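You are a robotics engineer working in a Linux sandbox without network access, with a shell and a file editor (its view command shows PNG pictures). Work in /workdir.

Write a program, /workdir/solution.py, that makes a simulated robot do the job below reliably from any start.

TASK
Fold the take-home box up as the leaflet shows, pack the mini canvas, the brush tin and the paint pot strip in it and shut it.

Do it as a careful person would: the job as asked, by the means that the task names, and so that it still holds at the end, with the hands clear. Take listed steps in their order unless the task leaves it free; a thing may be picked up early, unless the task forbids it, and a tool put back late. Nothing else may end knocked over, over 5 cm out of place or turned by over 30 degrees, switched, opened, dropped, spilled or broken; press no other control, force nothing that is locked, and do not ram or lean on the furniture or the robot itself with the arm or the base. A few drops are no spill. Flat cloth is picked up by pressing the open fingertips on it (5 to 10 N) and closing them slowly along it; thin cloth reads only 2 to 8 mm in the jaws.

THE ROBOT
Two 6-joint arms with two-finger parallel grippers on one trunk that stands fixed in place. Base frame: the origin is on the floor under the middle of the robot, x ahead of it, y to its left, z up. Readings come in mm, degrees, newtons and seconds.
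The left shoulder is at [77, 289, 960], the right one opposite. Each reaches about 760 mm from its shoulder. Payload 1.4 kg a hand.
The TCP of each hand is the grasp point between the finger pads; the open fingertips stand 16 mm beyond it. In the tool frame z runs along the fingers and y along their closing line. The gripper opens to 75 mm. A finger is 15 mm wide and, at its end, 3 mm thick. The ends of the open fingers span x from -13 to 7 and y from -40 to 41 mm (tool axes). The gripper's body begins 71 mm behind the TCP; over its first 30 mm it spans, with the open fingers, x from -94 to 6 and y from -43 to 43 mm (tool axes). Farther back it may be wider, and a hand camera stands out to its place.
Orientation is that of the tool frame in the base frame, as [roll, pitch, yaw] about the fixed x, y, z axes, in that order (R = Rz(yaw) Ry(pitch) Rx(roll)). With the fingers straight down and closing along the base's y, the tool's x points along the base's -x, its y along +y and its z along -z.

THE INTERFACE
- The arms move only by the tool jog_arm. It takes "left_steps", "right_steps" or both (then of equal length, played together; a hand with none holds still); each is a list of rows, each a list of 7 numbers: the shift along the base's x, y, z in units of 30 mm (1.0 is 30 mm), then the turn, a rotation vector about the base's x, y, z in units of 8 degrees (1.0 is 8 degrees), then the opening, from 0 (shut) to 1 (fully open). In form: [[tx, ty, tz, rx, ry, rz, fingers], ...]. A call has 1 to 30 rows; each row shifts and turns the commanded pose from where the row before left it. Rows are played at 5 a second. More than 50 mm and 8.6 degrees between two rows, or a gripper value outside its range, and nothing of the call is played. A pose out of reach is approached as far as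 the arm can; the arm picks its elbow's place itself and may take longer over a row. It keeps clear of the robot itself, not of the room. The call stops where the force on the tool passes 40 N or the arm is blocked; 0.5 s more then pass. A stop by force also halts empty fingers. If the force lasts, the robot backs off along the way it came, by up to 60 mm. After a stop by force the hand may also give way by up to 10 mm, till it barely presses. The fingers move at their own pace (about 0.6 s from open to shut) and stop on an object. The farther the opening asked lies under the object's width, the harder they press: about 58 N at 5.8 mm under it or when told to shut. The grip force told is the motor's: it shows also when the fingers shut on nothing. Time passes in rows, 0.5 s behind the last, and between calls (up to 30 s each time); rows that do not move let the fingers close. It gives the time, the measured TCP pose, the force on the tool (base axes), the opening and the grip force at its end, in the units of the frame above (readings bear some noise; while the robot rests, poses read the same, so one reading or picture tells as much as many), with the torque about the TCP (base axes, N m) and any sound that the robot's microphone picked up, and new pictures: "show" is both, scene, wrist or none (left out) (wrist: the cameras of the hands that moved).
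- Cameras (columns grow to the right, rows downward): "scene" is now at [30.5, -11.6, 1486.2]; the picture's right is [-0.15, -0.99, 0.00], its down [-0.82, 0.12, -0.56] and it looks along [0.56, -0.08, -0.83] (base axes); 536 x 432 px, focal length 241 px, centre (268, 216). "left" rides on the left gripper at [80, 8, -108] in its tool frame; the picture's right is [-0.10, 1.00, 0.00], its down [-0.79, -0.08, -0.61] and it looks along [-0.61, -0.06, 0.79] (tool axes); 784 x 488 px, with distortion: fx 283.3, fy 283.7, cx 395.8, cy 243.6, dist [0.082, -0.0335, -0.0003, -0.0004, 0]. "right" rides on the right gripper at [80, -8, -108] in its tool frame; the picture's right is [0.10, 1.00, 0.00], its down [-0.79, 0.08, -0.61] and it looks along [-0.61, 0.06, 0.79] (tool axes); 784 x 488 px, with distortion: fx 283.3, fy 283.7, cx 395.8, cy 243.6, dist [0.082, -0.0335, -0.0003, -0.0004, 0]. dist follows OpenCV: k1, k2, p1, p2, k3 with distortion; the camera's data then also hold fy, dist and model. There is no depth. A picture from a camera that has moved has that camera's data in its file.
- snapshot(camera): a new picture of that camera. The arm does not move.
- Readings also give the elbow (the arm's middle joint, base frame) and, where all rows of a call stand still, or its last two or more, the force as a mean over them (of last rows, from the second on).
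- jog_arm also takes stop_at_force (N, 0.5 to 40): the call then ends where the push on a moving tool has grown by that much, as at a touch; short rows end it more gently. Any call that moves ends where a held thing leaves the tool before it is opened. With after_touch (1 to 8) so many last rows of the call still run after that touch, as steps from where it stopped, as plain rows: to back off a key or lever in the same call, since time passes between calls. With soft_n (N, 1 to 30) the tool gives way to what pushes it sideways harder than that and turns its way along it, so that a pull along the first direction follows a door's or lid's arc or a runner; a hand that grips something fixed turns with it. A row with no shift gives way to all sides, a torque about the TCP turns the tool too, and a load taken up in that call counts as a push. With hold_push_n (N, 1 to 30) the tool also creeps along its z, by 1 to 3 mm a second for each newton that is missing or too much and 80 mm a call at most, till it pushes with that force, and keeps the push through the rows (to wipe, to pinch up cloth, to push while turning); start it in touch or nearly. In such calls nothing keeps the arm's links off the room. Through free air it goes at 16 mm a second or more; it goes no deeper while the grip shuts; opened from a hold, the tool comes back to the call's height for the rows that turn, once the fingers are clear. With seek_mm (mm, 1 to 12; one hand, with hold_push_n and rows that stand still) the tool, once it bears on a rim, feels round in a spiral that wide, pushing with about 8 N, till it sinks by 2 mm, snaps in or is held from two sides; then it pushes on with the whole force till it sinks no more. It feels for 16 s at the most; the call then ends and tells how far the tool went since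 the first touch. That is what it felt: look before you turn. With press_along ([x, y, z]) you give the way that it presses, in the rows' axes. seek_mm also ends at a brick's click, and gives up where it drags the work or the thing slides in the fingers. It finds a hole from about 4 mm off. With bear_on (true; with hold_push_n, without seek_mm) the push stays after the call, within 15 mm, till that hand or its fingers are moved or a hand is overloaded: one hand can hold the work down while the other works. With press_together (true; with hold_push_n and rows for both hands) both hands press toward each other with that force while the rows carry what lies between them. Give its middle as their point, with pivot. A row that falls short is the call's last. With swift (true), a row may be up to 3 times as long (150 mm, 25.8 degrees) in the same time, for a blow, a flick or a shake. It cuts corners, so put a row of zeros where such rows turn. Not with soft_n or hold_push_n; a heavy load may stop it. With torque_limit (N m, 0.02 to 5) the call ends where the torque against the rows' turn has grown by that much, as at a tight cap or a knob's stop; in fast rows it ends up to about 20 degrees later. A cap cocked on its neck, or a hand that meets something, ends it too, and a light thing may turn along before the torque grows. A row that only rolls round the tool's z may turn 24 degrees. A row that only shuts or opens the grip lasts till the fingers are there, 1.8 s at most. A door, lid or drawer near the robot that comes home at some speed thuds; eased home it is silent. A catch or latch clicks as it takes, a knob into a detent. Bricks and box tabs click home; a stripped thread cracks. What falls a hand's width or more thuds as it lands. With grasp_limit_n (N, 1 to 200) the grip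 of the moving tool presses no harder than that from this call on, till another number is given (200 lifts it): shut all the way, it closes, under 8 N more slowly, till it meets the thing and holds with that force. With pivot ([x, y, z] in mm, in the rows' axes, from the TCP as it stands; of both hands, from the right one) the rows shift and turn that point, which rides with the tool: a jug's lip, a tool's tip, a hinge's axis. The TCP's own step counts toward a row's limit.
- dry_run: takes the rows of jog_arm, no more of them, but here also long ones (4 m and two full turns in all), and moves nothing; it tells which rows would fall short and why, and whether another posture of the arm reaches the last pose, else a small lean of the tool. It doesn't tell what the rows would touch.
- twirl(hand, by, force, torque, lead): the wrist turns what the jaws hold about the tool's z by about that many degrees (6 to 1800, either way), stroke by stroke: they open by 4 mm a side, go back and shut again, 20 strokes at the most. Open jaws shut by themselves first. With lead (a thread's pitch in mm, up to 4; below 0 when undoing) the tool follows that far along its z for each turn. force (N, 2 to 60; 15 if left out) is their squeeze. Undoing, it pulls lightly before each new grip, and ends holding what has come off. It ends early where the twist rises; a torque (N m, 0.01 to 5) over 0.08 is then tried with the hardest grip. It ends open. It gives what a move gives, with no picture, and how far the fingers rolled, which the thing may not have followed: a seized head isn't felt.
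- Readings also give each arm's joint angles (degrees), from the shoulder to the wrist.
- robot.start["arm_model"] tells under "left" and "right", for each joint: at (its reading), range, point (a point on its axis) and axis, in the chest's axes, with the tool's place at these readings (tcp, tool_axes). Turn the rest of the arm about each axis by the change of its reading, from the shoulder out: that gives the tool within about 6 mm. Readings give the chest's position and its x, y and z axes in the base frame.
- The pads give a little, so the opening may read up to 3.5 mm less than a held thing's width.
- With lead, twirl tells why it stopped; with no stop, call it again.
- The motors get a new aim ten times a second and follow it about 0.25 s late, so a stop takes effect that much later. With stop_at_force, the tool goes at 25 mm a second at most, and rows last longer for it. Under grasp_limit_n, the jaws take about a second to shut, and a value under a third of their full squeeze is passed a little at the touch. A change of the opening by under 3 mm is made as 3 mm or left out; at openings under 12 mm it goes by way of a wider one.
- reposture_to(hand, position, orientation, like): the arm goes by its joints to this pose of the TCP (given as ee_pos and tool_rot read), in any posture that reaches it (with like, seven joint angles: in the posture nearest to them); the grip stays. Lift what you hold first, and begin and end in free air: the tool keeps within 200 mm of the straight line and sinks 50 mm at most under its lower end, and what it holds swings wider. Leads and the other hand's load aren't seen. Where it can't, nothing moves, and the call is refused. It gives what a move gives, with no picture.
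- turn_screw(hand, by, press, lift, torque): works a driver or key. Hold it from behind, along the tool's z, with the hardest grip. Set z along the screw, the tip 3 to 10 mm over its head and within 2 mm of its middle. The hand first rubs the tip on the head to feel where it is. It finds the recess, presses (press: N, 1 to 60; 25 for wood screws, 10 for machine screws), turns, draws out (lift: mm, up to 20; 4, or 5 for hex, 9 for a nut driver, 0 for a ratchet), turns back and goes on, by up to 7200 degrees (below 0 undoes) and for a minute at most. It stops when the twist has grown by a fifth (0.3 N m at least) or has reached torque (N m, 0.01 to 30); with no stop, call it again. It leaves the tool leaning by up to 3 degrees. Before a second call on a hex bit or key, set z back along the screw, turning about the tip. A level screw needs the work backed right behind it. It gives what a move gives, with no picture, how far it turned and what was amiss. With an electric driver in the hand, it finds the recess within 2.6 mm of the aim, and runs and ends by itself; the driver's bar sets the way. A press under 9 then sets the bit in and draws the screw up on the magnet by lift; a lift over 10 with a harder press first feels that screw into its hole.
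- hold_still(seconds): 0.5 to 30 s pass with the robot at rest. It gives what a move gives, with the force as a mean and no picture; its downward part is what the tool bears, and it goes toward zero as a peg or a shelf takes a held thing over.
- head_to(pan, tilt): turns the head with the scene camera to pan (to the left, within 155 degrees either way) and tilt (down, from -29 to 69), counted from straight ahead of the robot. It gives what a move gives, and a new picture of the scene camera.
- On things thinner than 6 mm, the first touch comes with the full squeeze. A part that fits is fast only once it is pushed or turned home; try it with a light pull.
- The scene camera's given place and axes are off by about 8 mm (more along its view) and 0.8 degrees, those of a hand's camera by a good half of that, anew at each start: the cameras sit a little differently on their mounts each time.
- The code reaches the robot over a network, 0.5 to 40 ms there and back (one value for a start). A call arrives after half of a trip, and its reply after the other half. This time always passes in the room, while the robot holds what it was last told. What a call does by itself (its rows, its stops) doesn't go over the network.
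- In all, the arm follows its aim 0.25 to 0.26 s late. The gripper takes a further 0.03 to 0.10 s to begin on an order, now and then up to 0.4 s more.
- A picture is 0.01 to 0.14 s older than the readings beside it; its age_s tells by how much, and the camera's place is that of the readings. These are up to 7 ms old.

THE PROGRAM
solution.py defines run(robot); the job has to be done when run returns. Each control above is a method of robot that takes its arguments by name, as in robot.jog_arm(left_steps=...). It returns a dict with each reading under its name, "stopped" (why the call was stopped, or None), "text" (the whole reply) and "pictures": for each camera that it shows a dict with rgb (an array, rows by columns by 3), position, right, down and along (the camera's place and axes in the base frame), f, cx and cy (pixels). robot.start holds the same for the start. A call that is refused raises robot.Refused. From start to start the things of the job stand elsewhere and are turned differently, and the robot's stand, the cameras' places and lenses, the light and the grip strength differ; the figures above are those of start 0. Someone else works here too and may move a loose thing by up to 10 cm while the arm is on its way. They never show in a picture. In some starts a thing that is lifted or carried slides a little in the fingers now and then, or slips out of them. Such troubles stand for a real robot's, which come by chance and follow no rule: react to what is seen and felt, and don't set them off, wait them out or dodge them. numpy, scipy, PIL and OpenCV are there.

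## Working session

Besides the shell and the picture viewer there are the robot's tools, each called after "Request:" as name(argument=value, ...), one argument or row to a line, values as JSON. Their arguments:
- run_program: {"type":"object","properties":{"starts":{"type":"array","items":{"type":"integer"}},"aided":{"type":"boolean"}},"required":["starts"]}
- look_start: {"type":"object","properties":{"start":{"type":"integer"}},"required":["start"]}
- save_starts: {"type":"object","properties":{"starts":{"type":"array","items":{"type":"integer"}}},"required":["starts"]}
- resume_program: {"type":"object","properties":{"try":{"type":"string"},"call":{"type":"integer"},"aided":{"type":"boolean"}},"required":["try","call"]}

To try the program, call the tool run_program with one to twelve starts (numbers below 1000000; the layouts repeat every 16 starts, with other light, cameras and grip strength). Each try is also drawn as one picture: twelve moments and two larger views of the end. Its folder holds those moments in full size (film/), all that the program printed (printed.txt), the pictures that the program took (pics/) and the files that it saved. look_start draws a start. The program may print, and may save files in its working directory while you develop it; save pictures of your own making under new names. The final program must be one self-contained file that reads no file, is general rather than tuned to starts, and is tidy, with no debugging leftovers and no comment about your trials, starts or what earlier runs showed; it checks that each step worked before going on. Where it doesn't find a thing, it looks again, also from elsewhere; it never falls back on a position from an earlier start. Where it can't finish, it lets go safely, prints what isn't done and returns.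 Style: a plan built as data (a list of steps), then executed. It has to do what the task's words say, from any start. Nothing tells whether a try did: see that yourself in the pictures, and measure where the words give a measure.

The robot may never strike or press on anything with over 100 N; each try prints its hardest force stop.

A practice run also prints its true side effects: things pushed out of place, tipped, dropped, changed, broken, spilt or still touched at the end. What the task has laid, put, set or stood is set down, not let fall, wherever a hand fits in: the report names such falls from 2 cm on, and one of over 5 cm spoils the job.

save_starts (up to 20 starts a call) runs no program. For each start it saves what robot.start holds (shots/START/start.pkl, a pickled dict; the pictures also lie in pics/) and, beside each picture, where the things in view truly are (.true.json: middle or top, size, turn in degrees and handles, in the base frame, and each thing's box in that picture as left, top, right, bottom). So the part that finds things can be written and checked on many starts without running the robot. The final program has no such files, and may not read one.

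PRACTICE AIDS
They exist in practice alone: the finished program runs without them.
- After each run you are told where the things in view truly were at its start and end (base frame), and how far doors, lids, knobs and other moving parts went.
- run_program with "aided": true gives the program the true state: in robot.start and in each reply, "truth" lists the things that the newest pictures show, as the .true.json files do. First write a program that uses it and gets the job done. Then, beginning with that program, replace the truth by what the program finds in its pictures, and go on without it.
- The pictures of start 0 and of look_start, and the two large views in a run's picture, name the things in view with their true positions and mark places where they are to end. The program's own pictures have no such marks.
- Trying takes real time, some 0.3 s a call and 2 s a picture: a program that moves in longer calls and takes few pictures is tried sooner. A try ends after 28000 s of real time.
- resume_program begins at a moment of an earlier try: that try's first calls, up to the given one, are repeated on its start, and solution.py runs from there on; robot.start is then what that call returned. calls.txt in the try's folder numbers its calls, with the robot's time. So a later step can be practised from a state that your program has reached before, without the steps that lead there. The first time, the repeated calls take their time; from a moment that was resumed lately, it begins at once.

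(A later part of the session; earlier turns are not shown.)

```bash
cd /workdir/src; cat const.py; cat job1.py
```

```text
WORK_Y, WORK_YAW = -160.0, 182.0
# Where the hands look at the flat blank from: place in its frame, outward tilt, roll.
SIGHTINGS = {
    'right': [((20, 100, 100), 10, 0), ((60, 0, 90), 25, 70), ((20, 30, 90), 15, -70), ((60, 160, 90), -10, 0)],
    'left': [((30, -20, 110), 0, -30), ((20, -70, 100), 15, -90), ((60, -70, 90), 5, 30), ((70, -130, 90), 0, -30)],
}

HEAD_TURNS = ((-20, 52), (0, 60), (-35, 48), (-12, 56))
PACK_Y = -90.0
# Panels that are creased against the table: a point on the hinge, way out from it, width, and places along it for the fingers.
FLAPS = {
    'sideN': ((86.4, 0), (1, 0), 53.3, (0, -55, 55)), 'sideF': ((-86.4, 0), (-1, 0), 53.3, (0, 55)),
    'wingN': ((82.5, 240), (1, 0), 43.5, (0, 30)), 'wingF': ((-82.5, 240), (-1, 0), 43.5, (0, -25)),
    'flap': ((0, 316), (0, 1), 45.0, (0,)),
}
# Where the box lies for that: its best x, its least x, and how far it keeps in from the table's edge.
STATIONS = {'sideF': (390, 362, 62), 'sideN': (408, 390, 114), 'flap': (388, 350, 62), 'wingF': (392, 368, 62), 'wingN': (408, 388, 114)}
PRESS = 20.0
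# Where the things go in the box (x in its frame).
SLOTS = {'brush tin': 13.0, 'mini canvas': -39.0, 'paint pot strip': 53.0}
# Ways to grip a thing, the plainest first: askew to it, pitched along it, rolled, the hand's way round.
GRIPS = sorted(product((0, 15, -15, 30, -30, 45, -45), (0, 8, -8, 15, -15, 22, -22, 30, -30, 37, -37), (0, 8, -8), (0, 180)),
               key=lambda g: 0.7 * abs(g[0]) + abs(g[1]) + 2 * abs(g[2]))
CLOSING = (60, 50, 40, 30, 22, 15, 8, 0, 0, 0, 0)
def sin(deg):
    return np.sin(np.radians(deg))

def cos(deg):
    return np.cos(np.radians(deg))

def lean(deg, toward):
    """The fingers' direction when they are tilted from straight down so as to point that way."""
    return sin(deg) * unit([*toward, 0]) - cos(deg) * Z

def waypoint(tip, R, opening=None, pushes=(), twist=(0, 0, 0)):
    """A waypoint from the place between the fingertips and the (point, force) pairs that the hand is to exert."""
    p = np.array(tip, float) - R @ TIP
    force = sum((np.array(f, float) for _, f in pushes), np.zeros(3))
    moment = sum((np.cross(at - p, f) for at, f in pushes), np.array(twist, float))
    return p, R, opening, np.r_[force, moment]

class Worker:
    """Keeps track of the box and brings the hands to it."""

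    def __init__(self, rig):
        self.rig = rig
        self.box = None
        self.busy, self.held, self.loose = set(), None, {}
        self.head_error = np.zeros(6)
        self.items, self.views = {}, {}
        self.near = self.back = self.end = None

    def pose(self, *args, **more):
        """A waypoint given in the box's frame."""
        p, R, opening, wrench = waypoint(*args, **more)
        Q = self.box.R
        return self.box.t + Q @ p, Q @ R, opening, np.r_[Q @ wrench[:3], Q @ wrench[3:]]

    def here(self, h):
        arm = self.rig.arm[h]
        return arm.true(arm.goal, 0 * arm.goal)

    def easiest(self, h, plan, choices):
        """The first of the choices whose waypoints the arm reaches with room to spare."""
        slacks = []
        for choice in choices:
            way = plan(choice)
            p, R = way[0][:2]
            slacks.append(self.rig.arm[h].slack([(np.r_[p[:2], max(p[2], TABLE + 95)], R)] + way[::max(1, len(way) // 4)] + way[-1:]))
            if slacks[-1] > 6:
                break
        if max(slacks) < 3: print('   tight', h, np.argmax(slacks), round(max(slacks)))  # DEV
        return choices[int(np.argmax(slacks))]

    def rise(self, *hands, height=110):
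        """Lifts hands straight up; one that is stretched out too far for that goes the rest of the way by its shoulder."""
        for h in hands:
            arm, (p, R) = self.rig.arm[h], self.here(h)
            if p[2] < TABLE + height + 10:
                ups = [(np.r_[p[:2], z], Q) for z in np.linspace(TABLE + height + 16, p[2], 4)[:3] for Q in (R, tool(-Z, R[:, 0]))]
                up = next((up for up in ups if arm.slack([between((p, R), up, s) for s in (0.25, 0.5, 0.75, 1)], arm.goal) > 2), None)
                if up is not None:
                    self.rig.move({h: [up]})
                path = [arm.goal]
                while arm.true(path[-1])[0][2] < TABLE + height + 10:
                    path.append(path[-1] - [0, 2.5, 0, 0, 0, 0])
                if path[1:]:
                    self.rig.play({h: [(q, arm.opening, np.zeros(6)) for q in path[1:]]})

    def send(self, goals, within=25):
        """Takes hands up from the work and through the air to these poses."""
        goals = {h: g for h, g in goals.items() if np.linalg.norm(self.here(h)[0] - g[0]) > within}
        if goals:
            self.rise(*goals, height=max(110, self.box_height() + 15))
            self.rig.swing(goals)
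            self.busy -= set(goals)

    def box_height(self):
        return 0 if self.box is None else max(self.box.point(n, [0, y, 0])[2] for n, y in (('flap', 361), ('flap', 316), ('inner', -203), ('top', -148)))

    def park(self, *hands):
        self.send({h: (np.array([290.0, 400 if h == 'left' else -440, 930]), DOWN, 75) for h in hands})

    def watch(self, *hands):
        goals = {}
        for h in hands:
            x, y = self.box.place[:2]
            p = np.array([min(x - 80, 380), max(y + 230, 40), 960] if h == 'left' else [min(x - 50, 410), y - 70, 975])
            p[2] = max(p[2], TABLE + self.box_height() + 50)
            turns = [tool(lean(k, (0, -1) if h == 'left' else (1, 1)), -X) for k in (0, 8, 16, 24)]
            goals[h] = (p, self.easiest(h, lambda R: [(p, R)], turns), 75)
        self.send(goals)

    def leaning(self, h, at):
        """Fingers down, but pointing outward as far as the distance from the arm's base asks."""
        out = at[:2] - self.rig.arm[h].kin.point[0][:2]
        return tool(lean(np.interp(np.linalg.norm(out), [180, 270, 410, 560, 650], [-25, 0, 0, 27, 50]), out), [*-out, 0])

    def view(self, name, doubt=None):
        cam = self.rig.picture(name)
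        if name == 'scene':
            cam.nudge(self.head_error)
            for arm in self.rig.arm.values():
                arm.hide(cam)
        doubt = doubt or ((0.02, 0.2) if name == 'scene' else (1.2, 4.0) if name in self.busy else (0.8, 3.0))
        self.views[name] = View(cam, np.array([450, -100, TABLE]) if self.box is None else self.box.t, doubt)
        return self.views[name]

    def track(self, views, loose, span):
        """Fits the box to some pictures; loose gives the ranges of the hinges that may have moved."""
        box, loose = Box(*self.box.place, self.box.angle), dict(loose)
        known = ~on_panels([n for name in loose for n in carried(name)])
        box.place += search_place(box, views, known, span, span / 3.5)
        fit = Fit(box, views)
        fit.refine((6, 4), known)
        for chain in (('front', 'inner'), ('back', 'lid')):
            if set(chain) <= set(loose):
                box.angle.update(search_angles(box, views, {name: loose[name] for name in chain}, 7.5))
                loose.update({name: (box.angle[name] - 10, box.angle[name] + 10) for name in chain})
        for name in HINGES:
            if name in loose:
                fit.loosen(name, *loose[name])
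        fit.refine((4, 3))
        for name in HINGES:
            if name not in ('top', 'back') and name not in self.fast() and (loose or self.bent_ones()) and fit.unexplained(name):
                self.tell(f'unexplained {name} {box.angle[name]:.0f}')
                fit.loosen(name, *((0, 102) if name in FLAPS else (max(-10, box.angle[name] - 25), min(102, box.angle[name] + 20))))
                fit.refine((3,))
        fit.refine((2,))
        box.angle.update(self.fast())
        return fit

    def fast(self):
        """The hinges that the tabs hold, once these have clicked."""
        return dict.fromkeys(('front', 'top', 'inner', 'sideN', 'sideF', 'fearN', 'fearF'), 89.5) if self.rig.clicks >= 2 else {}

    def look(self, *hands, **loose):
        """Finds the box afresh with the head's camera and the hands'; a free hand looks from where it is and from above."""
        self.box.angle.update(self.fast())
        close = [self.view(h) for h in hands if loose and h not in self.busy and self.rig.arm[h].tip()[2] < TABLE + 125]
        for attempt in range(3):
            self.watch(*[h for h in hands if h not in self.busy])
            views = [self.view(name) for name in (*hands, 'scene')] + close
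            for span in (30, 120):
                fit = self.track(deepcopy(views), loose, span)
                if fit.hits.sum() > 70 and np.average(fit.share, weights=fit.hits / (fit.share + 0.01) + 1) > 0.6 - 0.05 * attempt:
                    self.box, self.loose = fit.box, {}
                    for k, h in enumerate(hands):
                        if fit.share[k] > 0.6 and h not in self.busy:
                            self.rig.arm[h].learn(fit.views[k].cam, fit.camera_spread(k))
                    self.tell('look', fit=fit)
                    return
                self.tell(f'poor {span}', fit=fit)
            hands, close, loose = HANDS, [], {**self.bent_ones(), **loose}
        raise Trouble('the box is not to be seen')

    def glance(self, h, **loose):
        """Takes in a slide of the box with a hand staying where it is; gives the angle of the hinge that may have moved."""
        fit = self.track([self.view(h, (0.5, 1.0)), self.view('scene', (0.1, 2.0))], loose, 30)
        self.tell('glance', fit=fit)
        if fit.hits[0] < 30 or fit.share[0] < 0.5:
            raise Trouble('the box is not where it was')
        self.box.place = fit.box.place
        self.box.angle.update({name: fit.box.angle[name] for name in loose})
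        return next((fit.box.angle[name] for name in loose), None)

    def bent_ones(self):
        return {name: (a - 25, min(a + 20, 135 if name == 'inner' else 102)) for name, a in self.box.angle.items() if a > 8 and name != 'top' and name not in self.fast()}

    def register(self, h, view, rough=False):
        """Learns where a hand truly is from its picture of the box; tells whether the picture showed the box as expected."""
        fits = []
        for height in (0, -25, 25, -45) if rough else (0,):
            box, trial = Box(*self.box.place, self.box.angle), deepcopy(view)
            if rough:
                trial.cam.nudge(np.r_[0, 0, 0, height * Z])
                *shift, turn = search_place(box, [trial], True, 60, 12)
                arm = trial.cam.pivot - box.t
                trial.cam.nudge(np.r_[0, 0, -turn, rot(Z, -turn) @ (arm - [*shift, 0]) - arm])
            fits.append(Fit(box, [trial], (0.1, 0.1, 0.03)))
            fits[-1].refine((20, 14, 10, 6, 4, 3, 2) if rough else (8, 6, 4, 3, 2))
            if fits[-1].share[0] > 0.8:
                break
        fit = max(fits, key=lambda fit: fit.share[0])
        good = fit.hits[0] > 20 and fit.share[0] > 0.55
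        self.tell('aim' if good else 'poor aim', h=h, fit=fit)
        if good:
            self.rig.arm[h].learn(fit.views[0].cam, fit.camera_spread(0))
        return good or fit.hits[0] < 20 * fit.share[0]

    def approach(self, h, goal, opening=75, clear=70, gap=8, check=True):
        """Brings a hand to rest just over a waypoint, after a look from on high that the box is still there."""
        p, R = goal[:2]
        clear += max(0, max(-(part @ R[2]).min() for part in hand_parts(opening)) - 16)
        arm = self.rig.arm[h]
        here, inward = arm.true(), unit((arm.kin.point[0] - p) * [1, 1, 0])
        if np.linalg.norm(here[0] - p) > 60 or np.linalg.norm(rotvec(R @ here[1].T)) > 35:
            self.rise(h, height=clear)
            overs = [np.r_[p[:2], max(p[2] + gap, TABLE + clear + 16)] + k * inward for k in range(0, 30, 4)]
            self.rig.swing({h: (next((over for over in overs if arm.slack([(over, R)]) > 1), overs[0]), R, opening)})
        if check and not self.register(h, self.view(h, (1.0, 3.0))):
            self.confirm()
        self.busy.add(h)
        self.rig.go(h, p + gap * Z, R, opening, settle=3)

    def confirm(self):
        """Makes sure with the head's camera that nobody has moved the box."""
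        fit = self.track([self.view('scene')], {}, 30)
        if fit.hits[0] > 30 and (fit.share[0] < 0.45 or np.linalg.norm(fit.box.t - self.box.t) > 7):
            raise Trouble('the box has moved')

    def holds(self, h, width):
        """Whether the fingers have shut on something of about this width."""
        return max(0.8, 0.6 * width - 2) < self.rig.arm[h].gap < 1.15 * width + 4

    def lift_off(self, h):
        self.rise(h, height=72)
        self.busy.discard(h)

    def let_go(self, h, opening=44, back=0):
        """Takes the push off a hand, opens it and lifts it clear."""
        p, R = self.here(h)
        opening = min(75, max(opening, self.rig.arm[h].opening))
        self.rig.move({h: [(p, R)] + [(p, R, opening)] * 4 + [(p - back * R[:, 2], R)]}, grasp_limit_n=200)
        self.lift_off(h)

    def free_hands(self):
        for h in sorted(self.busy, reverse=True):
            self.let_go(h, self.rig.arm[h].gap + 15 if self.rig.arm[h].gap > 0.8 else 0)

    def start_over(self):
        """Frees both hands after some trouble and looks how things stand."""
        self.free_hands()
        self.park('left')
        if self.box is not None:
            self.look('right', **{**self.bent_ones(), **self.loose})

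    def survey(self):
        """Finds the blank, the things to pack and the free part of the table."""
        self.park(*HANDS)
        for pan, tilt in HEAD_TURNS:
            view = self.view('scene', (0.5, 10.0))
            box = find_blank(view)
            if box is not None:
                fit = Fit(box, [view])
                fit.refine((12, 8, 5, 3, 3))
                if fit.share[0] > 0.6:
                    break
            self.rig.take(self.rig.robot.head_to(pan=pan, tilt=tilt))
        else:
            raise Trouble('no flat blank is to be seen')
        self.box, self.head_error = box, self.head_error + fit.moved[-6:]
        self.find_items(view, ITEMS)
        self.near, self.back, self.end = find_table(view, box, self.items)
        self.tell(f'table {self.near} {self.back} {self.end}', fit=fit)

    def find_items(self, view, names):
        for name in names:
            place = find_item(view, name)
            for p in ([330, 150, 990], [420, 300, 960], [330, 0, 990]):
                if place is None:
                    self.send({'left': (np.array(p, float), tool(lean(12, (1, -0.5)), -X), 75)})
                    place = find_item(self.view('left'), name)
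            if place is None:
                raise Trouble(f'the {name} is not to be seen')
            self.items[name] = place

    def find_fingers(self, h):
        """Learns where a hand's camera sits from where the open fingertips show in its pictures."""
        arm, cam = self.rig.arm[h], self.rig.picture(h)
        cam.rgb = arm.backdrop = np.maximum(arm.backdrop, cam.rgb)
        mount = find_tips(cam, *arm.true(), arm.gap)
        self.tell(f'mount {mount} was {arm.mount_t}')
        if mount is not None and np.linalg.norm(mount - arm.mount_t) < 28:
            arm.mount_t = mount

    def find_hands(self):
        """Gives each arm's model a first sighting of the blank."""
        self.watch(*HANDS)
        for h in HANDS:
            self.find_fingers(h)
            if not self.register(h, self.view(h, (4.0, 12.0)), rough=True) or not self.rig.arm[h].seen:
                raise Trouble(f'the {h} hand does not see the blank')

    def calibrate(self, h):
        """Looks at the flat blank from several postures, to learn the arm's errors."""
        arm = self.rig.arm[h]
        self.park('left' if h == 'right' else 'right')
        for k, (at, tilt, roll) in enumerate(SIGHTINGS[h]):
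            p = self.box.t + self.box.R @ at
            R = self.easiest(h, lambda R: [(p, R)], [rot(np.cross(self.leaning(h, p)[:, 0], -Z), -t) @ self.leaning(h, p) @ rot(Z, roll) for t in (tilt, 0, 10)])
            self.rise(h)
            self.rig.swing({h: (p, R, 75)})
            view = self.view(h, (2.5, 8.0))
            self.register(h, view, rough=k < 2)
            arm.backdrop = np.maximum(arm.backdrop, view.cam.rgb)
        self.find_fingers(h)
        arm.refit()
        arm.refit()

    def touch_down(self, ways):
        """Presses fingertips on something whose height is known, and takes in how far each arm's model is off in height."""
        for _ in range(3):
            self.rig.move({h: way + way[-1:] * 2 for h, way in ways.items()}, speed=5)
            errors = {h: (way[-1][0] + way[-1][1] @ TIP - self.rig.arm[h].tip())[2] for h, way in ways.items()}
            if max(errors.values()) < 4:
                break
            self.tell(f'sunk {np.round(list(errors.values()))}')
            for h, error in errors.items():
                self.rig.arm[h].fix[5] += np.clip(error, 0, 12)
            ways = {h: way[-1:] for h, way in ways.items()}

    def shove(self, paths, opening, press, turning=True, check=True):
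        """Presses fingertips on something flat and slides it; paths: hand -> points for its tips."""
        ways = {}
        for h, path in paths.items():
            farthest = max(path, key=lambda p: np.linalg.norm((p - self.rig.arm[h].kin.point[0])[:2]))
            turns = [self.leaning(h, p if turning else farthest) for p in path]
            pulls = [0.45 * unit(b - a + 1e-6) - Z for a, b in zip(path, path[1:])]
            ways[h] = [waypoint(path[0], turns[0], None, [(path[0], -press * k * Z)]) for k in (0, 1)]
            ways[h] += [waypoint(p, R, None, [(p, press * f)]) for p, R, f in zip(path, turns, pulls[:1] + pulls)]
            self.approach(h, ways[h][0], opening, check=check)
        self.touch_down({h: way[:2] for h, way in ways.items()})
        self.rig.move({h: way[2:] for h, way in ways.items()}, speed=12)
        ends = {h: way[-1] for h, way in ways.items()}
        for _ in range(3):
            lags = {h: (paths[h][-1] - self.rig.arm[h].tip()) * [1, 1, 0] for h in paths}
            if max(np.linalg.norm(lag) for lag in lags.values()) < 5:
                break
            self.tell(f'lag {np.round(list(lags.values()))[:, :2].ravel()}')
            ends = {h: (p + np.clip(lags[h], -15, 15), *rest) for h, (p, *rest) in ends.items()}
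            self.rig.move({h: [end] * 2 for h, end in ends.items()}, speed=8)
        self.rig.move({h: [waypoint(self.rig.arm[h].tip(), end[1])] for h, end in ends.items()}, speed=12)
        self.rise(*paths, height=70)
        self.busy -= set(paths)

    def lies_at(self, x, y, least, spare=0):
        """Whether the box lies straight, and no farther off than x nor nearer than the least."""
        return least - spare < self.box.place[0] < x + 12 + spare and (np.abs(self.box.place[1:] - [y, WORK_YAW]) < [16 + spare, 7.5 + spare / 3]).all()

    def station(self, best=400, least=380, margin=100):
        """How far off the box is to lie (on the table, clear of what stands behind, else at the best x), and how near it may."""
        x = max(self.near + margin, min(best, self.back - 172))
        return x, min(x - 11, max(least, self.near + margin - 11))

    def front_place(self):
        """Where the box is to lie while its front is folded: the farther off, the more to the left."""
        x, least = self.station(385, 368, 62)
        return x, WORK_Y + 22 + 0.8 * max(0, x - 385), least

    def panel_place(self, name):
        """Where the box is to lie while a panel is creased, so that the right arm is neither cramped nor stretched out."""
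        x, least = self.station(*STATIONS[name])
        if name.startswith('side'):
            return x, WORK_Y - 2.5 * max(0, self.station(*STATIONS['sideF'])[0] - 395), least
        return x, min(self.front_place()[1], x - 600 if name == 'wingN' else 0), least

    def place(self, x, y, least):
        """Slides the box to a place: with both hands if it has to turn as well, else with the right alone."""
        for _ in range(4):
            if self.lies_at(x, y, least):
                return
            self.free_hands()
            self.park('left')
            start, goal = self.box.place, np.array([x, y, WORK_YAW])
            front = np.array([15, -150 if self.box.angle['front'] < 10 else -35, CARD])
            if abs(start[2] - WORK_YAW) >= 6 and np.linalg.norm((self.box.t + self.box.R @ front - self.rig.arm['left'].kin.point[0])[:2]) < 620:
                boxes = [Box(*p) for p in np.linspace(start, goal, int(max(np.abs(goal - start) / [10, 10, 2])) + 2)]
                self.shove({h: [b.t + b.R @ at for b in boxes] for h, at in (('right', [0, 160, CARD]), ('left', front))}, 0, 8)
                self.park('left')
            else:
                goal[2] = start[2]
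                self.shove({'right': [b.t + b.R @ [0, 20, CARD] for b in (self.box, Box(*goal))]}, 75, 10, turning=False)
            self.box.place = goal
            self.look('right')
        if not self.lies_at(x, y, least, 8):
            raise Trouble('the box does not slide to its place')

    def lay_straight(self):
        self.place(*self.panel_place('sideF'))
        fit = Fit(self.box, [self.view('scene', (0.3, 4.0))])
        fit.refine((4, 3, 2))
        self.head_error = self.head_error + fit.moved[-6:]

class Handler(Worker):
    """Moves the things that are to be packed."""

    def in_tub(self, place):
        return self.box.angle['front'] > 70 and np.abs((np.r_[place[:2], TABLE] - self.box.t) @ self.box.R).max() < 86

    def grasp(self, name, place, grip, opening=None, raised=0.0, press=0.0):
        """A waypoint with the fingers on either side of a thing."""
        skew, pitch, roll, flip = grip
        R = rot(Z, place[2] + skew + flip) @ rot(Y, pitch) @ rot(X, roll) @ DOWN
        height = CARD * self.in_tub(place) + 5.5 + 5 * abs(sin(pitch)) + ITEMS[name][1] / 2 * abs(sin(roll))
        tip = np.r_[place[:2], TABLE + height + raised] + (11 - height) * np.r_[R[:2, 2], 0]
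        return waypoint(tip, R, opening, [(tip, -press * Z)])

    def span(self, name, place, grip):
        """How wide the fingers open for a grip."""
        return ITEMS[name][1] / cos(grip[0]) + 18 * abs(sin(grip[0])) / cos(grip[0]) + (10 if self.in_tub(place) else 22)

    def can_grasp(self, h, name, place, grip):
        """Whether a hand reaches a thing so, without meeting the tub's walls."""
        way, opening = [self.grasp(name, place, grip, raised=z) for z in (70, 0)], self.span(name, place, grip)
        points = (np.vstack([finger_points(opening) + TIP, HAND_HULL]) @ way[1][1].T + way[1][0] - self.box.t) @ self.box.R
        walls = np.abs(points[points[:, 2] < 56, :2] - [0, 3]).max(1) - (87 if self.in_tub(place) else 97)
        clear = (walls < 0).all() if self.in_tub(place) else (walls > 0).all() or self.box.angle['front'] < 70
        return opening <= 75 and clear and self.rig.arm[h].slack(way) > 3

    def find_grip(self, h, name, goals):
        """A grip for a thing and the first of the goals that it can be carried to with that grip, or None."""
        start, fits = tuple(self.items[name]), cache(lambda place, grip: self.can_grasp(h, name, place, grip))
        for goal, grip in product(goals, GRIPS):
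            if fits(start, grip) and fits(tuple(goal), (0, *grip[1:])):
                ends = self.grasp(name, start, grip, raised=68), self.grasp(name, goal, (0, *grip[1:]), raised=68)
                if self.rig.arm[h].slack([between(*ends, s) for s in np.linspace(0, 1, 7)]) > 2:
                    return grip, goal
        return None

    def sight(self, h, name, place, grip):
        """Finds a thing with a hand's camera, near where it is thought to be, or else anywhere."""
        p, R = self.grasp(name, place, grip, raised=70)[:2]
        self.send({h: (p, R, 75)}, within=0)
        found = find_item(self.view(h), name, place, 45 if self.in_tub(place) else 130, CARD * self.in_tub(place))
        self.tell(f'sight {name} {None if found is None else found - place}')
        if found is None:
            self.park(*HANDS)
            self.find_items(self.view('scene'), [name])
        else:
            along = rot(Z, place[2])[:, 0]
            vague = abs(grip[1]) > 15 and len(self.rig.arm[h].seen) < 5
            found -= vague * np.clip((found - place) @ along, -50, 50) * 0.8 * along
            self.items[name] = found + [0, 0, 180 * np.round((place[2] - found[2]) / 180)]
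        return found is not None and (np.abs(self.items[name] - place) < [20, 20, 10]).all()

    def carry(self, h, name, goals):
        """Picks a thing up and sets it down at the first of the goals that the hand can do; tells whether there was one."""
        for _ in range(4):
            found = self.find_grip(h, name, goals)
            if found is None:
                return False
            self.park(*set(HANDS) - {h})
            if any(self.in_tub(place) for place in (self.items[name], found[1])):
                self.look(h)
            if self.sight(h, name, self.items[name], found[0]):
                break
        else:
            raise Trouble(f'the {name} is not where it seems')
        (grip, goal), start = found, self.items[name]
        held, opening, over = (0, *grip[1:]), self.span(name, start, grip), 68 if self.in_tub(goal) else 26
        self.tell(f'carry {h} {grip} to {np.round(goal)}', item=name)
        self.busy.add(h)
        self.rig.move({h: [self.grasp(name, start, grip, opening, z) for z in (60, 22)]}, settle=1)
        self.rig.move({h: [self.grasp(name, start, grip)]}, speed=8, settle=1)
        self.rig.move({h: [self.grasp(name, start, grip, 0)] * 10}, grasp_limit_n=25)
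        self.tell('grip', h)
        way = [self.grasp(name, start, grip, raised=over), self.grasp(name, goal, held, raised=over)]
        went = self.holds(h, ITEMS[name][1]) and self.rig.move({h: way[:1]}, speed=12) and self.rig.move({h: way[1:]}, speed=20, settle=1)
        if went and self.holds(h, ITEMS[name][1]):
            self.rig.move({h: [self.grasp(name, goal, held, raised=6)]}, speed=10, settle=1)
            self.rig.move({h: [self.grasp(name, goal, held, press=2)] * 3}, speed=4)
            self.tell('down', h)
            self.items[name], grip = np.array(goal, float), held
        self.let_go(h, self.rig.arm[h].gap + 8)
        self.sight(h, name, self.items[name], grip)
        self.tell('left it', item=name)
        return True

    def shift(self, name, wish, least_y, facing=None):
        """The left hand takes a thing to a free place near the wished one, if need be pointing it at something."""
        start, base = self.items[name], self.rig.arm['left'].kin.point[0][:2]
        yaw = start[2] if facing is None else np.degrees(np.arctan2(*(wish - facing)[::-1]))
        if np.linalg.norm(start[:2] - base) > 585 or not self.carry('left', name, self.free_spots(name, wish, least_y, yaw)):
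            self.drag(name, 80 * unit(base - start[:2]))

    def drag(self, name, by):
        """Slides a thing that lies too far out for a grip, with fingertips on its top."""
        top = np.r_[self.items[name][:2], TABLE + ITEMS[name][2] + 2]
        h = min(HANDS, key=lambda h: np.linalg.norm(top - self.rig.arm[h].kin.point[0]))
        self.park(*HANDS)
        self.approach(h, waypoint(top, self.leaning(h, top)), gap=55, check=False)
        found = find_item(self.view(h), name, self.items[name], 40)
        if found is not None:
            out = unit((top - self.rig.arm[h].kin.point[0])[:2])
            off = found[:2] - top[:2]
            top[:2] += off - 0.6 * (off @ out) * out
        self.shove({h: [top, top + np.r_[by, 0]]}, 14, 6, check=False)
        self.park(h)
        self.find_items(self.view('scene'), [name])

    def free_spots(self, name, wish, least_y, yaw):
        """Places for a thing on the free part of the table and clear of the other things, the nearest to the wish first."""
        spots = np.mgrid[self.near + 40:self.back - 60:10, least_y:max(self.end - 40, least_y + 90):10].reshape(2, -1).T
        reach = np.linalg.norm(spots - self.rig.arm['left'].kin.point[0][:2], axis=1)
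        found = []
        for turn in (0, 25, -25, 50, -50, 90):
            corners = spots[:, None] + outline(name, (0, 0, yaw + turn))
            out = np.maximum([self.near + 22, least_y] - corners, corners - [self.back - 45, self.end - 22]).max((1, 2))
            tight = np.max([30 - apart(corners, outline(other, self.items[other])) for other in set(self.items) - {name}], 0)
            cost = np.linalg.norm(spots - wish, axis=1) + abs(turn) + 2 * np.maximum(0, abs(reach - 350) - 100) + 25 * np.maximum(0, np.maximum(out, tight))
            for _ in range(4):
                k = cost.argmin()
                found += [(cost[k], *spots[k], yaw + turn + flip) for flip in (0, 180)]
                cost[np.linalg.norm(spots - spots[k], axis=1) < 35] = np.inf
        found.sort()
        return [spot for cost, *spot in found if cost < found[0][0] + 200]

    def in_the_way(self):
        reach = {name: outline(name, place)[:, 1].min() for name, place in self.items.items()}
        return sorted((name for name in reach if reach[name] < self.front_place()[1] + 255), key=lambda name: -self.items[name][1])

    def make_room(self):
        """Takes the things that lie where the front is to be folded farther to the left."""
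        for name in self.in_the_way():
            self.shift(name, self.items[name][:2], self.front_place()[1] + 268)
```

```bash
cd /workdir/src; cat job2.py
```

```text
def overbend(rest):
    """How far a crease has to be bent so that it springs back to this angle."""
    return 22 + (rest - 6) / 0.61

def springback(angle):
    """The angle to which a crease springs back from this one."""
    return 0.61 * (angle - 22) + 6

class Folder(Handler):
    """Folds the blank into an open tub."""

    def roller(self, name, along, side):
        """Waypoints for a hand with one fingertip on the card, d inside a crease, tilted about that tip."""
        out = np.array([*FLAPS[name][1], 0.0])
        axis = np.cross(out, Z)
        hinge = np.array([*FLAPS[name][0], CARD]) + along * np.abs(axis)

        def at(d, tilt, gap, opening, press, twist=0.0, pull=0.0, raised=0.0):
            inner = hinge - d * out + (2.5 * max(sin(tilt), 0) + raised) * Z
            Q = rot(axis, tilt)
            return self.pose(inner + Q @ out * gap / 2, Q @ tool(-Z, side * axis), opening, [(inner, -press * Z - pull * out)], axis * twist)
        return at

    def bring(self, name):
        """Lays the box where the right hand can work on a panel."""
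        self.free_hands()
        self.park('left')
        self.place(*self.panel_place(name))

    def most_tilt(self, at, d, tilts):
        """The first of these tilts that the right arm can reach, and the room that its joints keep then."""
        for tilt in tilts:
            slack = self.rig.arm['right'].slack([at(d, -3, 60, 60, 0), at(d, tilt, 50, 50, 0), at(d, tilt, 15, 15, 0)])
            if slack > 3:
                break
        return tilt, slack

    def stance(self, name, d, tilts):
        """Where along a panel the right hand works best, and how far it can tilt there."""
        options = []
        for along, side in product(FLAPS[name][3], (1, -1)):
            at = self.roller(name, along, side)
            tilt, slack = self.most_tilt(at, d, tilts)
            reach = np.linalg.norm((at(d, 0, 60, 60, 0)[0] - self.rig.arm['right'].kin.point[0])[:2])
            options.append((tilt + min(slack, 10) - max(0, 275 - reach, (reach - 440) / 3) - abs(along) / 30, tilt, along, side))
        _, tilt, along, side = max(options)
        self.tell(f'stroke {name} from {self.box.angle[name]:.0f}: {tilt} {along} {side} score {_ - tilt:.0f}')
        return self.roller(name, along, side), tilt

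    def untilt(self, at, d, tilt, gap, wide):
        """Opens the fingers and stands the hand upright again, with the inner fingertip still on the card."""
        for _ in range(3):
            opening = [at(d, tilt, g, min(g + 8, wide), 8) for g in np.linspace(min(gap + 4, wide), wide, 4)]
            if self.rig.move({'right': opening + [at(d, t, wide, wide, 8) for t in np.linspace(tilt, 0, 6)]}, speed=10, grasp_limit_n=200):
                return
            tilt, gap = 90 - np.degrees(np.arcsin(-self.here('right')[1][2, 2])), self.rig.arm['right'].gap
        raise Trouble('the hand is stuck on the card')

    def pinch(self, name, at, tilt, bias):
        """Pinches a flat panel between its edge and its crease and tips it up; tells whether it came."""
        h, w, arm = 'right', FLAPS[name][2], self.rig.arm['right']

        def astride(gap, opening, press):
            return at((gap - w) / 2, bias, gap, opening, press, -press * gap / 2)

        def tipped(t):
            return at(-3, t, w - 4, w - 8.5, np.interp(t, [18, 45], [PRESS, 11]), np.clip(40 + 18 * t, -150, 400), 1)

        self.rig.move({h: [astride(w + 16, w + 16, 0), astride(w + 16, None, 10), astride(w + 4, w + 3, 10), astride(w + 4, None, PRESS)]}, speed=6, grasp_limit_n=35)
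        self.rig.move({h: [at(-4, bias, w - 4, w - 5, PRESS, -PRESS * (w - 4) / 2)] * 3 + [at(-4, bias, w - 4, None, PRESS, -170)] * 2})
        self.tell(f'landed {bias} w{arm.gap - w:.1f}', h)
        way = [at(-4, bias, w - 4, w - 8.5, PRESS, -150)] + [tipped(t) for t in np.linspace(bias + 2, 25, 10)]
        came = self.rig.move({h: way}, speed=6, grasp_limit_n=18) and arm.squeeze > 5
        self.tell(f'tipped {came} w{arm.gap - w:.1f}', h, peek=True)
        if came:
            self.rig.move({h: [tipped(t) for t in np.linspace(28, tilt, 9)]}, speed=8)
            self.tell(f'top w{arm.gap - w:.1f}', h, peek=True)
            self.rig.wait(2)
        self.untilt(at, 0, tilt if came else 25, w, w + 10)
        return came

    def ratchet(self, name, at, tilt, rest, aim):
        """With one fingertip in the crease, the other finger takes the raised edge along; gives the angle that it reached."""
        h, w, arm = 'right', FLAPS[name][2], self.rig.arm['right']

        def gap_at(off):
            return w * cos(min(off, 90)) + 2.5

        gap = gap_at(min(rest, aim - tilt))
        self.rig.move({h: [at(2, 0, arm.opening, None, 11)] + [at(1, 0, gap, max(0, gap - 6), 13)] * 5}, speed=8, grasp_limit_n=14)
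        gap = min(arm.gap, gap + 6)
        self.tell(f'caught {rest:.0f}', h)
        went = self.rig.move({h: [at(1, t, gap, None, 12, min(400, 40 + 14 * t)) for t in np.linspace(4, tilt, 14)]}, speed=10)
        self.tell('tilted', h, peek=True)
        while went and arm.gap > gap_at(aim - tilt) + 2:
            gap = arm.gap
            less = max(gap_at(aim - tilt), gap - 7)
            went = self.rig.move({h: [at(1, tilt, less, max(0, less - 2), 12, 400)] * 3}, speed=8, grasp_limit_n=24) and arm.gap < gap - 2
        reached = tilt - 2 + np.degrees(np.arccos(np.clip((arm.gap - 2.5) / w, 0, 1)))
        self.rig.wait(2.5)
        self.tell(f'reached {reached:.0f}', h, peek=True)
        self.untilt(at, 1, tilt, arm.gap, w + 10)
        return reached

    def roll(self, name, at, start, aim):
        """One fingertip holds the card down well inside the crease while the other finger rolls the raised panel over."""
        h, w, arm = 'right', FLAPS[name][2], self.rig.arm['right']
        d = min(w - 5, 64 - w * cos(start))
        tilt, _ = self.most_tilt(at, d, (44, 40, 35, 30, 25, 20))
        height = min(w * sin(start), w * sin(66) - d * sin(tilt))

        def rolled(phi):
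            off = np.degrees(np.arcsin((height + d * sin(phi)) / w))
            return phi + off, min(75, w * cos(off) + d * cos(phi) + 1.4 * sin(off))

        gap = rolled(0)[1]
        way = [at(d, 0, 75, 75, 0, raised=5), at(d, 0, 75, 75, 0), at(d, 0, 75, 75, PRESS)] + [at(d, 0, gap, gap - 4, PRESS, 0, 2.5)] * 5
        for phi in np.linspace(4, tilt, 13):
            angle, gap = rolled(phi)
            way.append(at(d, phi, gap, gap - 3, PRESS, np.clip(60 + 15 * (angle - start), 0, 280), 5))
        went = self.rig.move({h: way}, speed=8, grasp_limit_n=9) and angle - tilt > 45
        self.tell(f'rolled {tilt} d{d:.0f} to {angle:.0f} g{gap:.0f}', h, peek=True)
        over = min(aim - tilt - 90, np.degrees(np.arcsin(max(0, d * cos(tilt) - 4) / w)))
        last = d * cos(tilt) - w * sin(over) + 1.4 if over < 0 else (1.4 + d * cos(tilt + over) - 3.3 * sin(tilt + over)) / cos(over)
        while went and arm.gap > last:
            gap = arm.gap
            less = max(last, gap - 5)
            went = self.rig.move({h: [at(d, tilt, less, max(0, less - 3), PRESS, 280, 5 * min(1, less / 25))] * 3}, speed=8) and arm.gap < gap - 2
        self.rig.wait(2.5)
        self.tell(f'closed g{last:.0f}', h, peek=True)
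        self.untilt(at, d, tilt, arm.gap, 75)
        self.rig.move({h: [at(d, 0, 75, 75, 0, raised=8)]}, speed=8, settle=1)

    def crease(self, name, rest):
        """The right hand bends a side, a wing or the flap up against the table, stroke by stroke."""
        self.bring(name)
        h, wide, angle = 'right', FLAPS[name][2] + 16, self.box.angle[name]
        at, tilt = self.stance(name, 0, (56, 50, 44, 40, 35, 30))
        self.loose = {name: (0, 102)}
        self.approach(h, at(8 if angle < 13 else 4, -2, wide, wide, 0), wide, gap=5)
        for bias in (-2.5, -3.2, -1.6, -2.8) if angle < 13 else ():
            if self.pinch(name, at, tilt, bias):
                angle = self.box.angle[name] = springback(tilt + 4)
                break
            self.rig.move({h: [at(8, -2, wide, wide, 0, raised=8)]}, speed=8, settle=1)
            angle = self.glance(h, **{name: (0, 35)})
            if angle >= 13 or not self.lies_at(*self.panel_place(name), 3):
                break
        for _ in range(4):
            if not 13 <= angle < min(rest, springback(tilt + 88) if tilt >= 50 else rest) - 6:
                break
            if tilt >= 50:
                angle = self.box.angle[name] = springback(self.ratchet(name, at, tilt, angle, min(overbend(rest), tilt + 90)))
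            else:
                self.roll(name, at, angle, overbend(rest))
                angle = self.glance(h, **{name: (angle - 5, 95)})
        self.rig.move({h: [self.here(h)]}, speed=8)
        self.lift_off(h)
        self.look(h, **{name: (0, min(angle + 22, 97))})

    def fold_over(self, name, rest):
        """One fingertip holds the lid down while the other turns a standing wing over till it lies almost flat on it."""
        self.bring(name)
        h, start = 'right', self.box.angle[name]
        d = min(52, 66 - FLAPS[name][2] * cos(start))
        at, tilt = self.stance(name, d, (39, 35, 31, 27, 23))
        r = d * sin(tilt) + 2

        def over(angle):
            x, z = d + r * cos(angle) + 1.4 * sin(angle), r * sin(angle) - 1.4 * cos(angle) - 2.5
            gap, push = min(75, np.hypot(x, z)), np.interp(angle, [start - 15, 140], [0, 330 / r])
            return at(d, np.degrees(np.arctan2(z, x)), gap, gap - 1.5, 17, push * (d * cos(angle) + r), 3 * sin(angle))

        self.loose = {name: (0, 104)}
        self.approach(h, at(d, 0, 75, 75, 0), 75, gap=5)
        self.rig.move({h: [at(d, 0, 75, 75, 0), at(d, 0, 75, 75, 17), at(d, 10, 75, 75, 17)]}, speed=6, grasp_limit_n=200)
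        for angles in np.split(np.linspace(min(start, 80) - 15, overbend(rest), 15), 3):
            self.rig.move({h: [over(a) for a in np.repeat(angles, 2)]}, speed=6)
            self.tell(f'over {angles[-1]:.0f}', h, peek=True)
        self.rig.wait(3.5)
        self.untilt(at, d, 16, self.rig.arm[h].gap, 75)
        self.rig.move({h: [at(d - 5, 0, 75, 75, 0, raised=4)]}, speed=8)
        self.lift_off(h)
        self.box.angle[name] = rest - 3
        self.look(h, **self.loose)

    def turn_panel(self, at, start, aim, rest, torque, opening):
        """The right hand grips a standing panel and bends it; at(angle, opening, torque) gives its waypoints. Tells whether it held."""
        h = 'right'
        self.approach(h, at(start), opening, clear=72, gap=0)
        self.rig.move({h: [at(start, g) for g in CLOSING]}, grasp_limit_n=200)
        self.tell('grip', h)
        went = self.holds(h, CARD) and self.rig.move({h: [at(a, 0, torque * min(1, (a - start) / 21)) for a in np.linspace(start, aim, 20)]}, speed=10, settle=1)
        if went:
            self.tell('top', h)
            self.rig.wait(3)
            self.rig.move({h: [at(a) for a in np.linspace(aim, rest, 6)]}, speed=15)
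        self.let_go(h, 26)
        return went

    def hold(self, h, at, tilt, press):
        """Presses the flat card down with the shut fingers, leaning away from the other hand."""
        tip, toward = np.array([*at, CARD + 1]), 1 if h == 'left' else -1
        R = self.easiest(h, lambda R: [self.pose(tip, R)], [rot(Y, k) @ tool(lean(t, (0, toward)), X) for t in (tilt, tilt + 10) for k in (0, 10, 20, 30)])
        self.approach(h, self.pose(tip, R), 0, clear=80)
        self.touch_down({h: [self.pose(tip, R), self.pose(tip, R, None, [(tip, -press * Z)])]})
        self.tell('hold', h)

    def steady(self, x):
        """The left hand grips a side wall of the tub near the front and holds the tub down by it."""
        h, tip = 'left', np.array([x, -60, 40.0])
        R = self.easiest(h, lambda R: [self.pose(tip, R)], [rot(Y, k) @ tool(lean(44, (0, 1)), -Y) for k in (0, 6, 12)])
        self.approach(h, self.pose(tip, R), 44, clear=72, gap=0)
        self.rig.move({h: [self.pose(tip, R, g) for g in CLOSING if g < 44]}, grasp_limit_n=20)
        self.rig.move({h: [self.pose(tip, R, None, [(tip, -8 * Z)])]}, grasp_limit_n=20)
        self.tell('steady', h)

    def secure(self, x):
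        """Has the left hand hold the box, on the side that x tells."""
        formed = self.box.angle['front'] > 70
        if 'left' not in self.busy or self.held != (x, formed):
            self.free_hands()
            best, least = self.station(395, 372)
            self.place(best, self.box.place[1] if formed else WORK_Y - 1.4 * max(0, best - 410), least)
            self.park('right')
            if formed:
                self.steady(86.4 * x)
            else:
                self.hold('left', (55 * x, -188), 42, 18)
            self.held = (x, formed)

    def tuck(self, name, rest):
        """Grips an ear from above and turns it inward, far enough that it springs back to its place."""
        h, sx, sy, side = 'right', (1 if name[-1] == 'N' else -1), (1 if name[0] == 'b' else -1), 'side' + name[-1]
        self.secure(-sx if sy < 0 or self.box.angle['front'] > 70 else 1)
        start, aim = self.box.angle[name], overbend(rest) - 3

        def at(grip, angle, opening=0, torque=0):
            facing, tilt, ahead = grip
            Q, t = frames({side: 89, name: max(angle, ahead)})[name]
            tip = Q @ [sx * 117, sy * (128 + 10 * facing), CARD / 2] + t
            R = Q @ tool([-sx * cos(tilt), sy * sin(tilt), 0], facing * sy * Y)
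            return self.pose(tip, R, opening, twist=torque * sx * sy * Z)

        grips = [(facing, tilt, ahead) for tilt in (0, -12, 12) for ahead in (0, 12, 24) for facing in (-1, 1)]
        grip = self.easiest(h, lambda g: [at(g, a) for a in np.linspace(start, aim, 5)], grips)
        self.loose = {name: (-10, 120)}
        went = self.turn_panel(partial(at, grip), start, aim, rest, 170, 70)
        self.box.angle[name] = rest if went else start
        self.look(h, **{name: (rest - 30, rest + 20) if went else (-10, 120)})

    def prop(self):
        """The right hand lifts the blank by a side wall, so that the left fingers can go under the end of the front."""
        def at(side, facing, opening, raised=0):
            S = rot(X, -raised)
            tip = self.box.point(side, [FLAPS[side][1][0] * 116, 10, CARD / 2], **{side: 88})
            return self.pose(S @ (tip - 361 * Y) + 361 * Y, S @ tool(-Z, facing * Y), opening)

        grip = self.easiest('right', lambda g: [at(*g, 0)], list(product(('sideN', 'sideF'), (1, -1))))
        under = [self.pose([18, y, 14], tool(lean(58, (0, 1)), X)) for y in (-228, -183)]
        self.approach('left', under[0], 0, clear=50, gap=2)
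        self.approach('right', at(*grip, 50), 50, clear=72, gap=0)
        self.rig.move({'right': [at(*grip, g) for g in CLOSING if g < 50]}, grasp_limit_n=200)
        if not (self.holds('right', CARD) and self.rig.move({'right': [at(*grip, 0, 3.5)]}, speed=8, settle=1)):
            raise Trouble('the blank does not come up')
        self.tell('lifted', 'right')
        self.rig.move({'left': under[1:]}, speed=8, settle=1)
        self.tell('under', 'left')
        self.rig.move({'right': [at(*grip, 0, 2.5)]}, speed=8)
        self.let_go('right', 30)

    def bend_top(self):
        """Creases the wall top, with the front wall held flat."""
        h, R = 'left', tool(lean(58, (0, 1)), X)

        def lift(top):
            Q, t = frames({'top': top})['inner']
            flat = np.array([18, -186, 0.0])
            local = flat + finger_points(0) @ R.T @ Q
            tip = Q @ (flat - local[inside(PANELS['inner'][3], local), 2].max() * Z) + t
            return self.pose(np.maximum(tip, [-999, -999, 12]), R, 0)

        self.free_hands()
        self.park(h)
        self.place(*self.front_place())
        self.prop()
        self.look('right', front=(0, 0))
        self.hold('right', (22, -124), 14, 18)
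        self.rig.follow(h, [lift(a) for a in np.linspace(28, 88, 7)], 10, tries=2)
        self.tell('up', h)
        self.rig.wait(3)
        self.rig.move({h: [lift(a) for a in (70, 50, 30)]}, speed=15)
        self.let_go('right', 0)
        self.box.angle.update(front=0, inner=1)
        self.look('right', top=(0, 90))

    def raise_front(self):
        """The left fingers push the front wall upright while the right hand holds the bottom down."""
        h, R = 'left', tool(lean(58, (0, 1)), X)

        def lift(front, out):
            return self.pose(np.maximum(self.box.point('front', [18, -91.6 - out, -4], front=front), [-99, -999, 9]), R, 0)

        self.hold('right', (18, 20), 22, 22)
        if h not in self.busy:
            self.approach(h, lift(0, 100), 0, clear=90, gap=4)
        path = ((0, 68), (4, 62), (9, 58), (15, 54), (24, 50), (34, 48), (45, 46), (56, 45), (67, 45), (77, 45), (84, 45), (90, 45))
        self.rig.follow(h, [lift(*point) for point in path], 10, tries=2)
        self.tell('up', h)

    def straddle(self, curl, push, inward, opened=1.0):
        """One left finger outside the upright front wall, the other on the inner wall, which is rolled over by so much."""
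        top = min(curl, 92)
        upper = self.box.point('inner', [18, -188, -1], front=90, top=top, inner=curl - top)
        lower = self.box.point('front', [18, -127, -1], front=90)
        lower[2] = min(lower[2], upper[2] - 11)
        Q, gap = rot(X, min(np.degrees(np.arctan2(*(upper - lower)[:0:-1])), 58)), opened * np.linalg.norm(upper - lower)
        pushes = [(upper, push * np.array([0, cos(curl), -sin(curl)])), (lower, (inward - push * cos(curl)) * Y)]
        return self.pose(lower + gap / 2 * Q @ Y, Q @ tool(-Z, X), gap, pushes)

    def lay_over(self):
        """Lays the wall top and the inner wall lightly on the front ears."""
        self.rig.move({'left': [self.straddle(42, 0, 4.5, opened) for opened in (0.2, 0.4, 0.6, 0.8, 1, 1, 1)]}, speed=8, grasp_limit_n=200)
        self.tell('open', 'left', peek=True)
        for stage in ((60, 1.5, 3.5), (75, 3.5, 1.5), (88, 5, 1)):
            self.rig.move({'left': [self.straddle(*stage)] * 4}, speed=8)
            self.tell(f'curl {stage[0]}', 'left', peek=True)

    def stand_side(self, x, press):
        """The right hand grips a side wall and stands it upright, which takes its front ear down under the wall top."""
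        h = 'right'

        def at(grip, out=0, opening=None, load=0):
            tip = np.array([x * (86.4 + out), grip[0], 33])
            return self.pose(tip, tool(lean(grip[1], (0, -1)), Y), opening, [(tip, -load * press * Z)], -load * 150 * x * Y)

        grip = self.easiest(h, lambda g: [at(g)], [(42, 25), (48, 18)] + [(55, 8), (58, 0), (40, -10)] * (x > 0))
        self.approach(h, at(grip, 7), 50, clear=74, gap=0, check=False)
        self.rig.move({h: [at(grip, g / 7, g) for g in CLOSING if g < 50] + [at(grip, load=1)] * 3}, grasp_limit_n=30)
        self.tell(f'side {x} {grip}', h, peek=True)

    def roll_down(self):
        """Pushes the inner wall down behind the ears; tells whether it went."""
        h, tip = 'left', self.rig.arm['left'].tip
        for curl, push in ((100, 8), (108, 11), (114, 14), (116, 18), (118, 22), (118, 25)):
            if tip()[2] > TABLE + 27:
                self.rig.move({h: [self.straddle(curl, push, 3)] * 4}, speed=6)
                self.tell(f'curl {curl}', h, peek=True)
        if tip()[2] > TABLE + 38:
            return False
        self.rig.move({h: [self.astride(-78, 22, 36, 5)] * 3 + [self.astride(-81, 19, 27, 4)] * 4}, speed=6)
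        self.tell('low', h, peek=True)
        return tip()[2] < TABLE + 34

    def astride(self, y, z, opening, press=0):
        """The left fingers on either side of the front wall."""
        tip = np.array([18, y, z])
        return self.pose(tip, tool(-Z, X), opening, [(tip, -press * Z)])

    def iron(self):
        """Squeezes the double wall at its foot and strokes it downward, which drives the tabs into their slots."""
        h, at = 'left', self.astride
        for y, gap in ((-83, 22), (-85, 18), (-87, 13), (-88, 0), (-88, 0)):
            self.rig.move({h: [at(y, 19, gap, 1)] * 4}, speed=6, grasp_limit_n=30)
        self.tell('shut', h, peek=True)
        for squeeze in (11, 15, 9, 13):
            if not self.fast():
                self.rig.move({h: [at(-88, 18, 14)] * 3 + [at(-88, 25, 14)] * 2}, speed=6, grasp_limit_n=squeeze)
                self.rig.move({h: [at(-88, 25, 0)] * 6}, grasp_limit_n=squeeze)
                self.rig.move({h: [at(-88, 13, 0, press) for press in (8, 14, 20) for _ in range(4)]}, speed=4)
                self.tell('ironed', h, peek=True)

    def bear_down(self):
        """Lays the edges of the open left fingers over the front wall and presses on its top."""
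        h, R, tip = 'left', tool(lean(58, (0, 1)), -Y), np.array([0, -77, 53.0])
        self.approach(h, self.pose(tip + 6 * Z, R), 75, clear=80, gap=4)
        for press in (0, 14, 22):
            if not self.fast():
                self.rig.move({h: [self.pose(tip, R, None, [(np.array([0, -85, 56]), -press * Z)])] * 3}, speed=6)
                self.tell(f'bear {press}', h, peek=True)
        self.let_go(h)

    def close_front(self):
        """Raises the front wall, rolls it over the ears and clicks its tabs home."""
        if 'left' not in self.busy:
            self.place(*self.front_place())
        self.loose = dict(front=(0, 98), inner=(0, 135))
        self.raise_front()
        self.box.angle.update(front=55)
        self.lay_over()
        self.let_go('right', 0)
        self.stand_side(1, 2)
        self.let_go('right', 40)
        self.tell('nudged', 'left', peek=True)
        self.stand_side(-1, 6)
        self.ck('u')  # DEV
        rolled = self.roll_down()
        if rolled:
            self.iron()
        self.let_go('left', 34)
        self.free_hands()
        self.park('left')
        if self.fast():
            return self.look('right')
        self.box.angle.update(dict(front=80, top=50, inner=110, sideN=82, sideF=82) if rolled else dict(front=55, top=45, inner=20))
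        self.look('right', front=(30, 98 if rolled else 75), inner=(0, 135 if rolled else 75))
        if self.box.angle['front'] > 78:
            self.park('right')
            self.bear_down()
            self.park('left')
            self.look('right')
```

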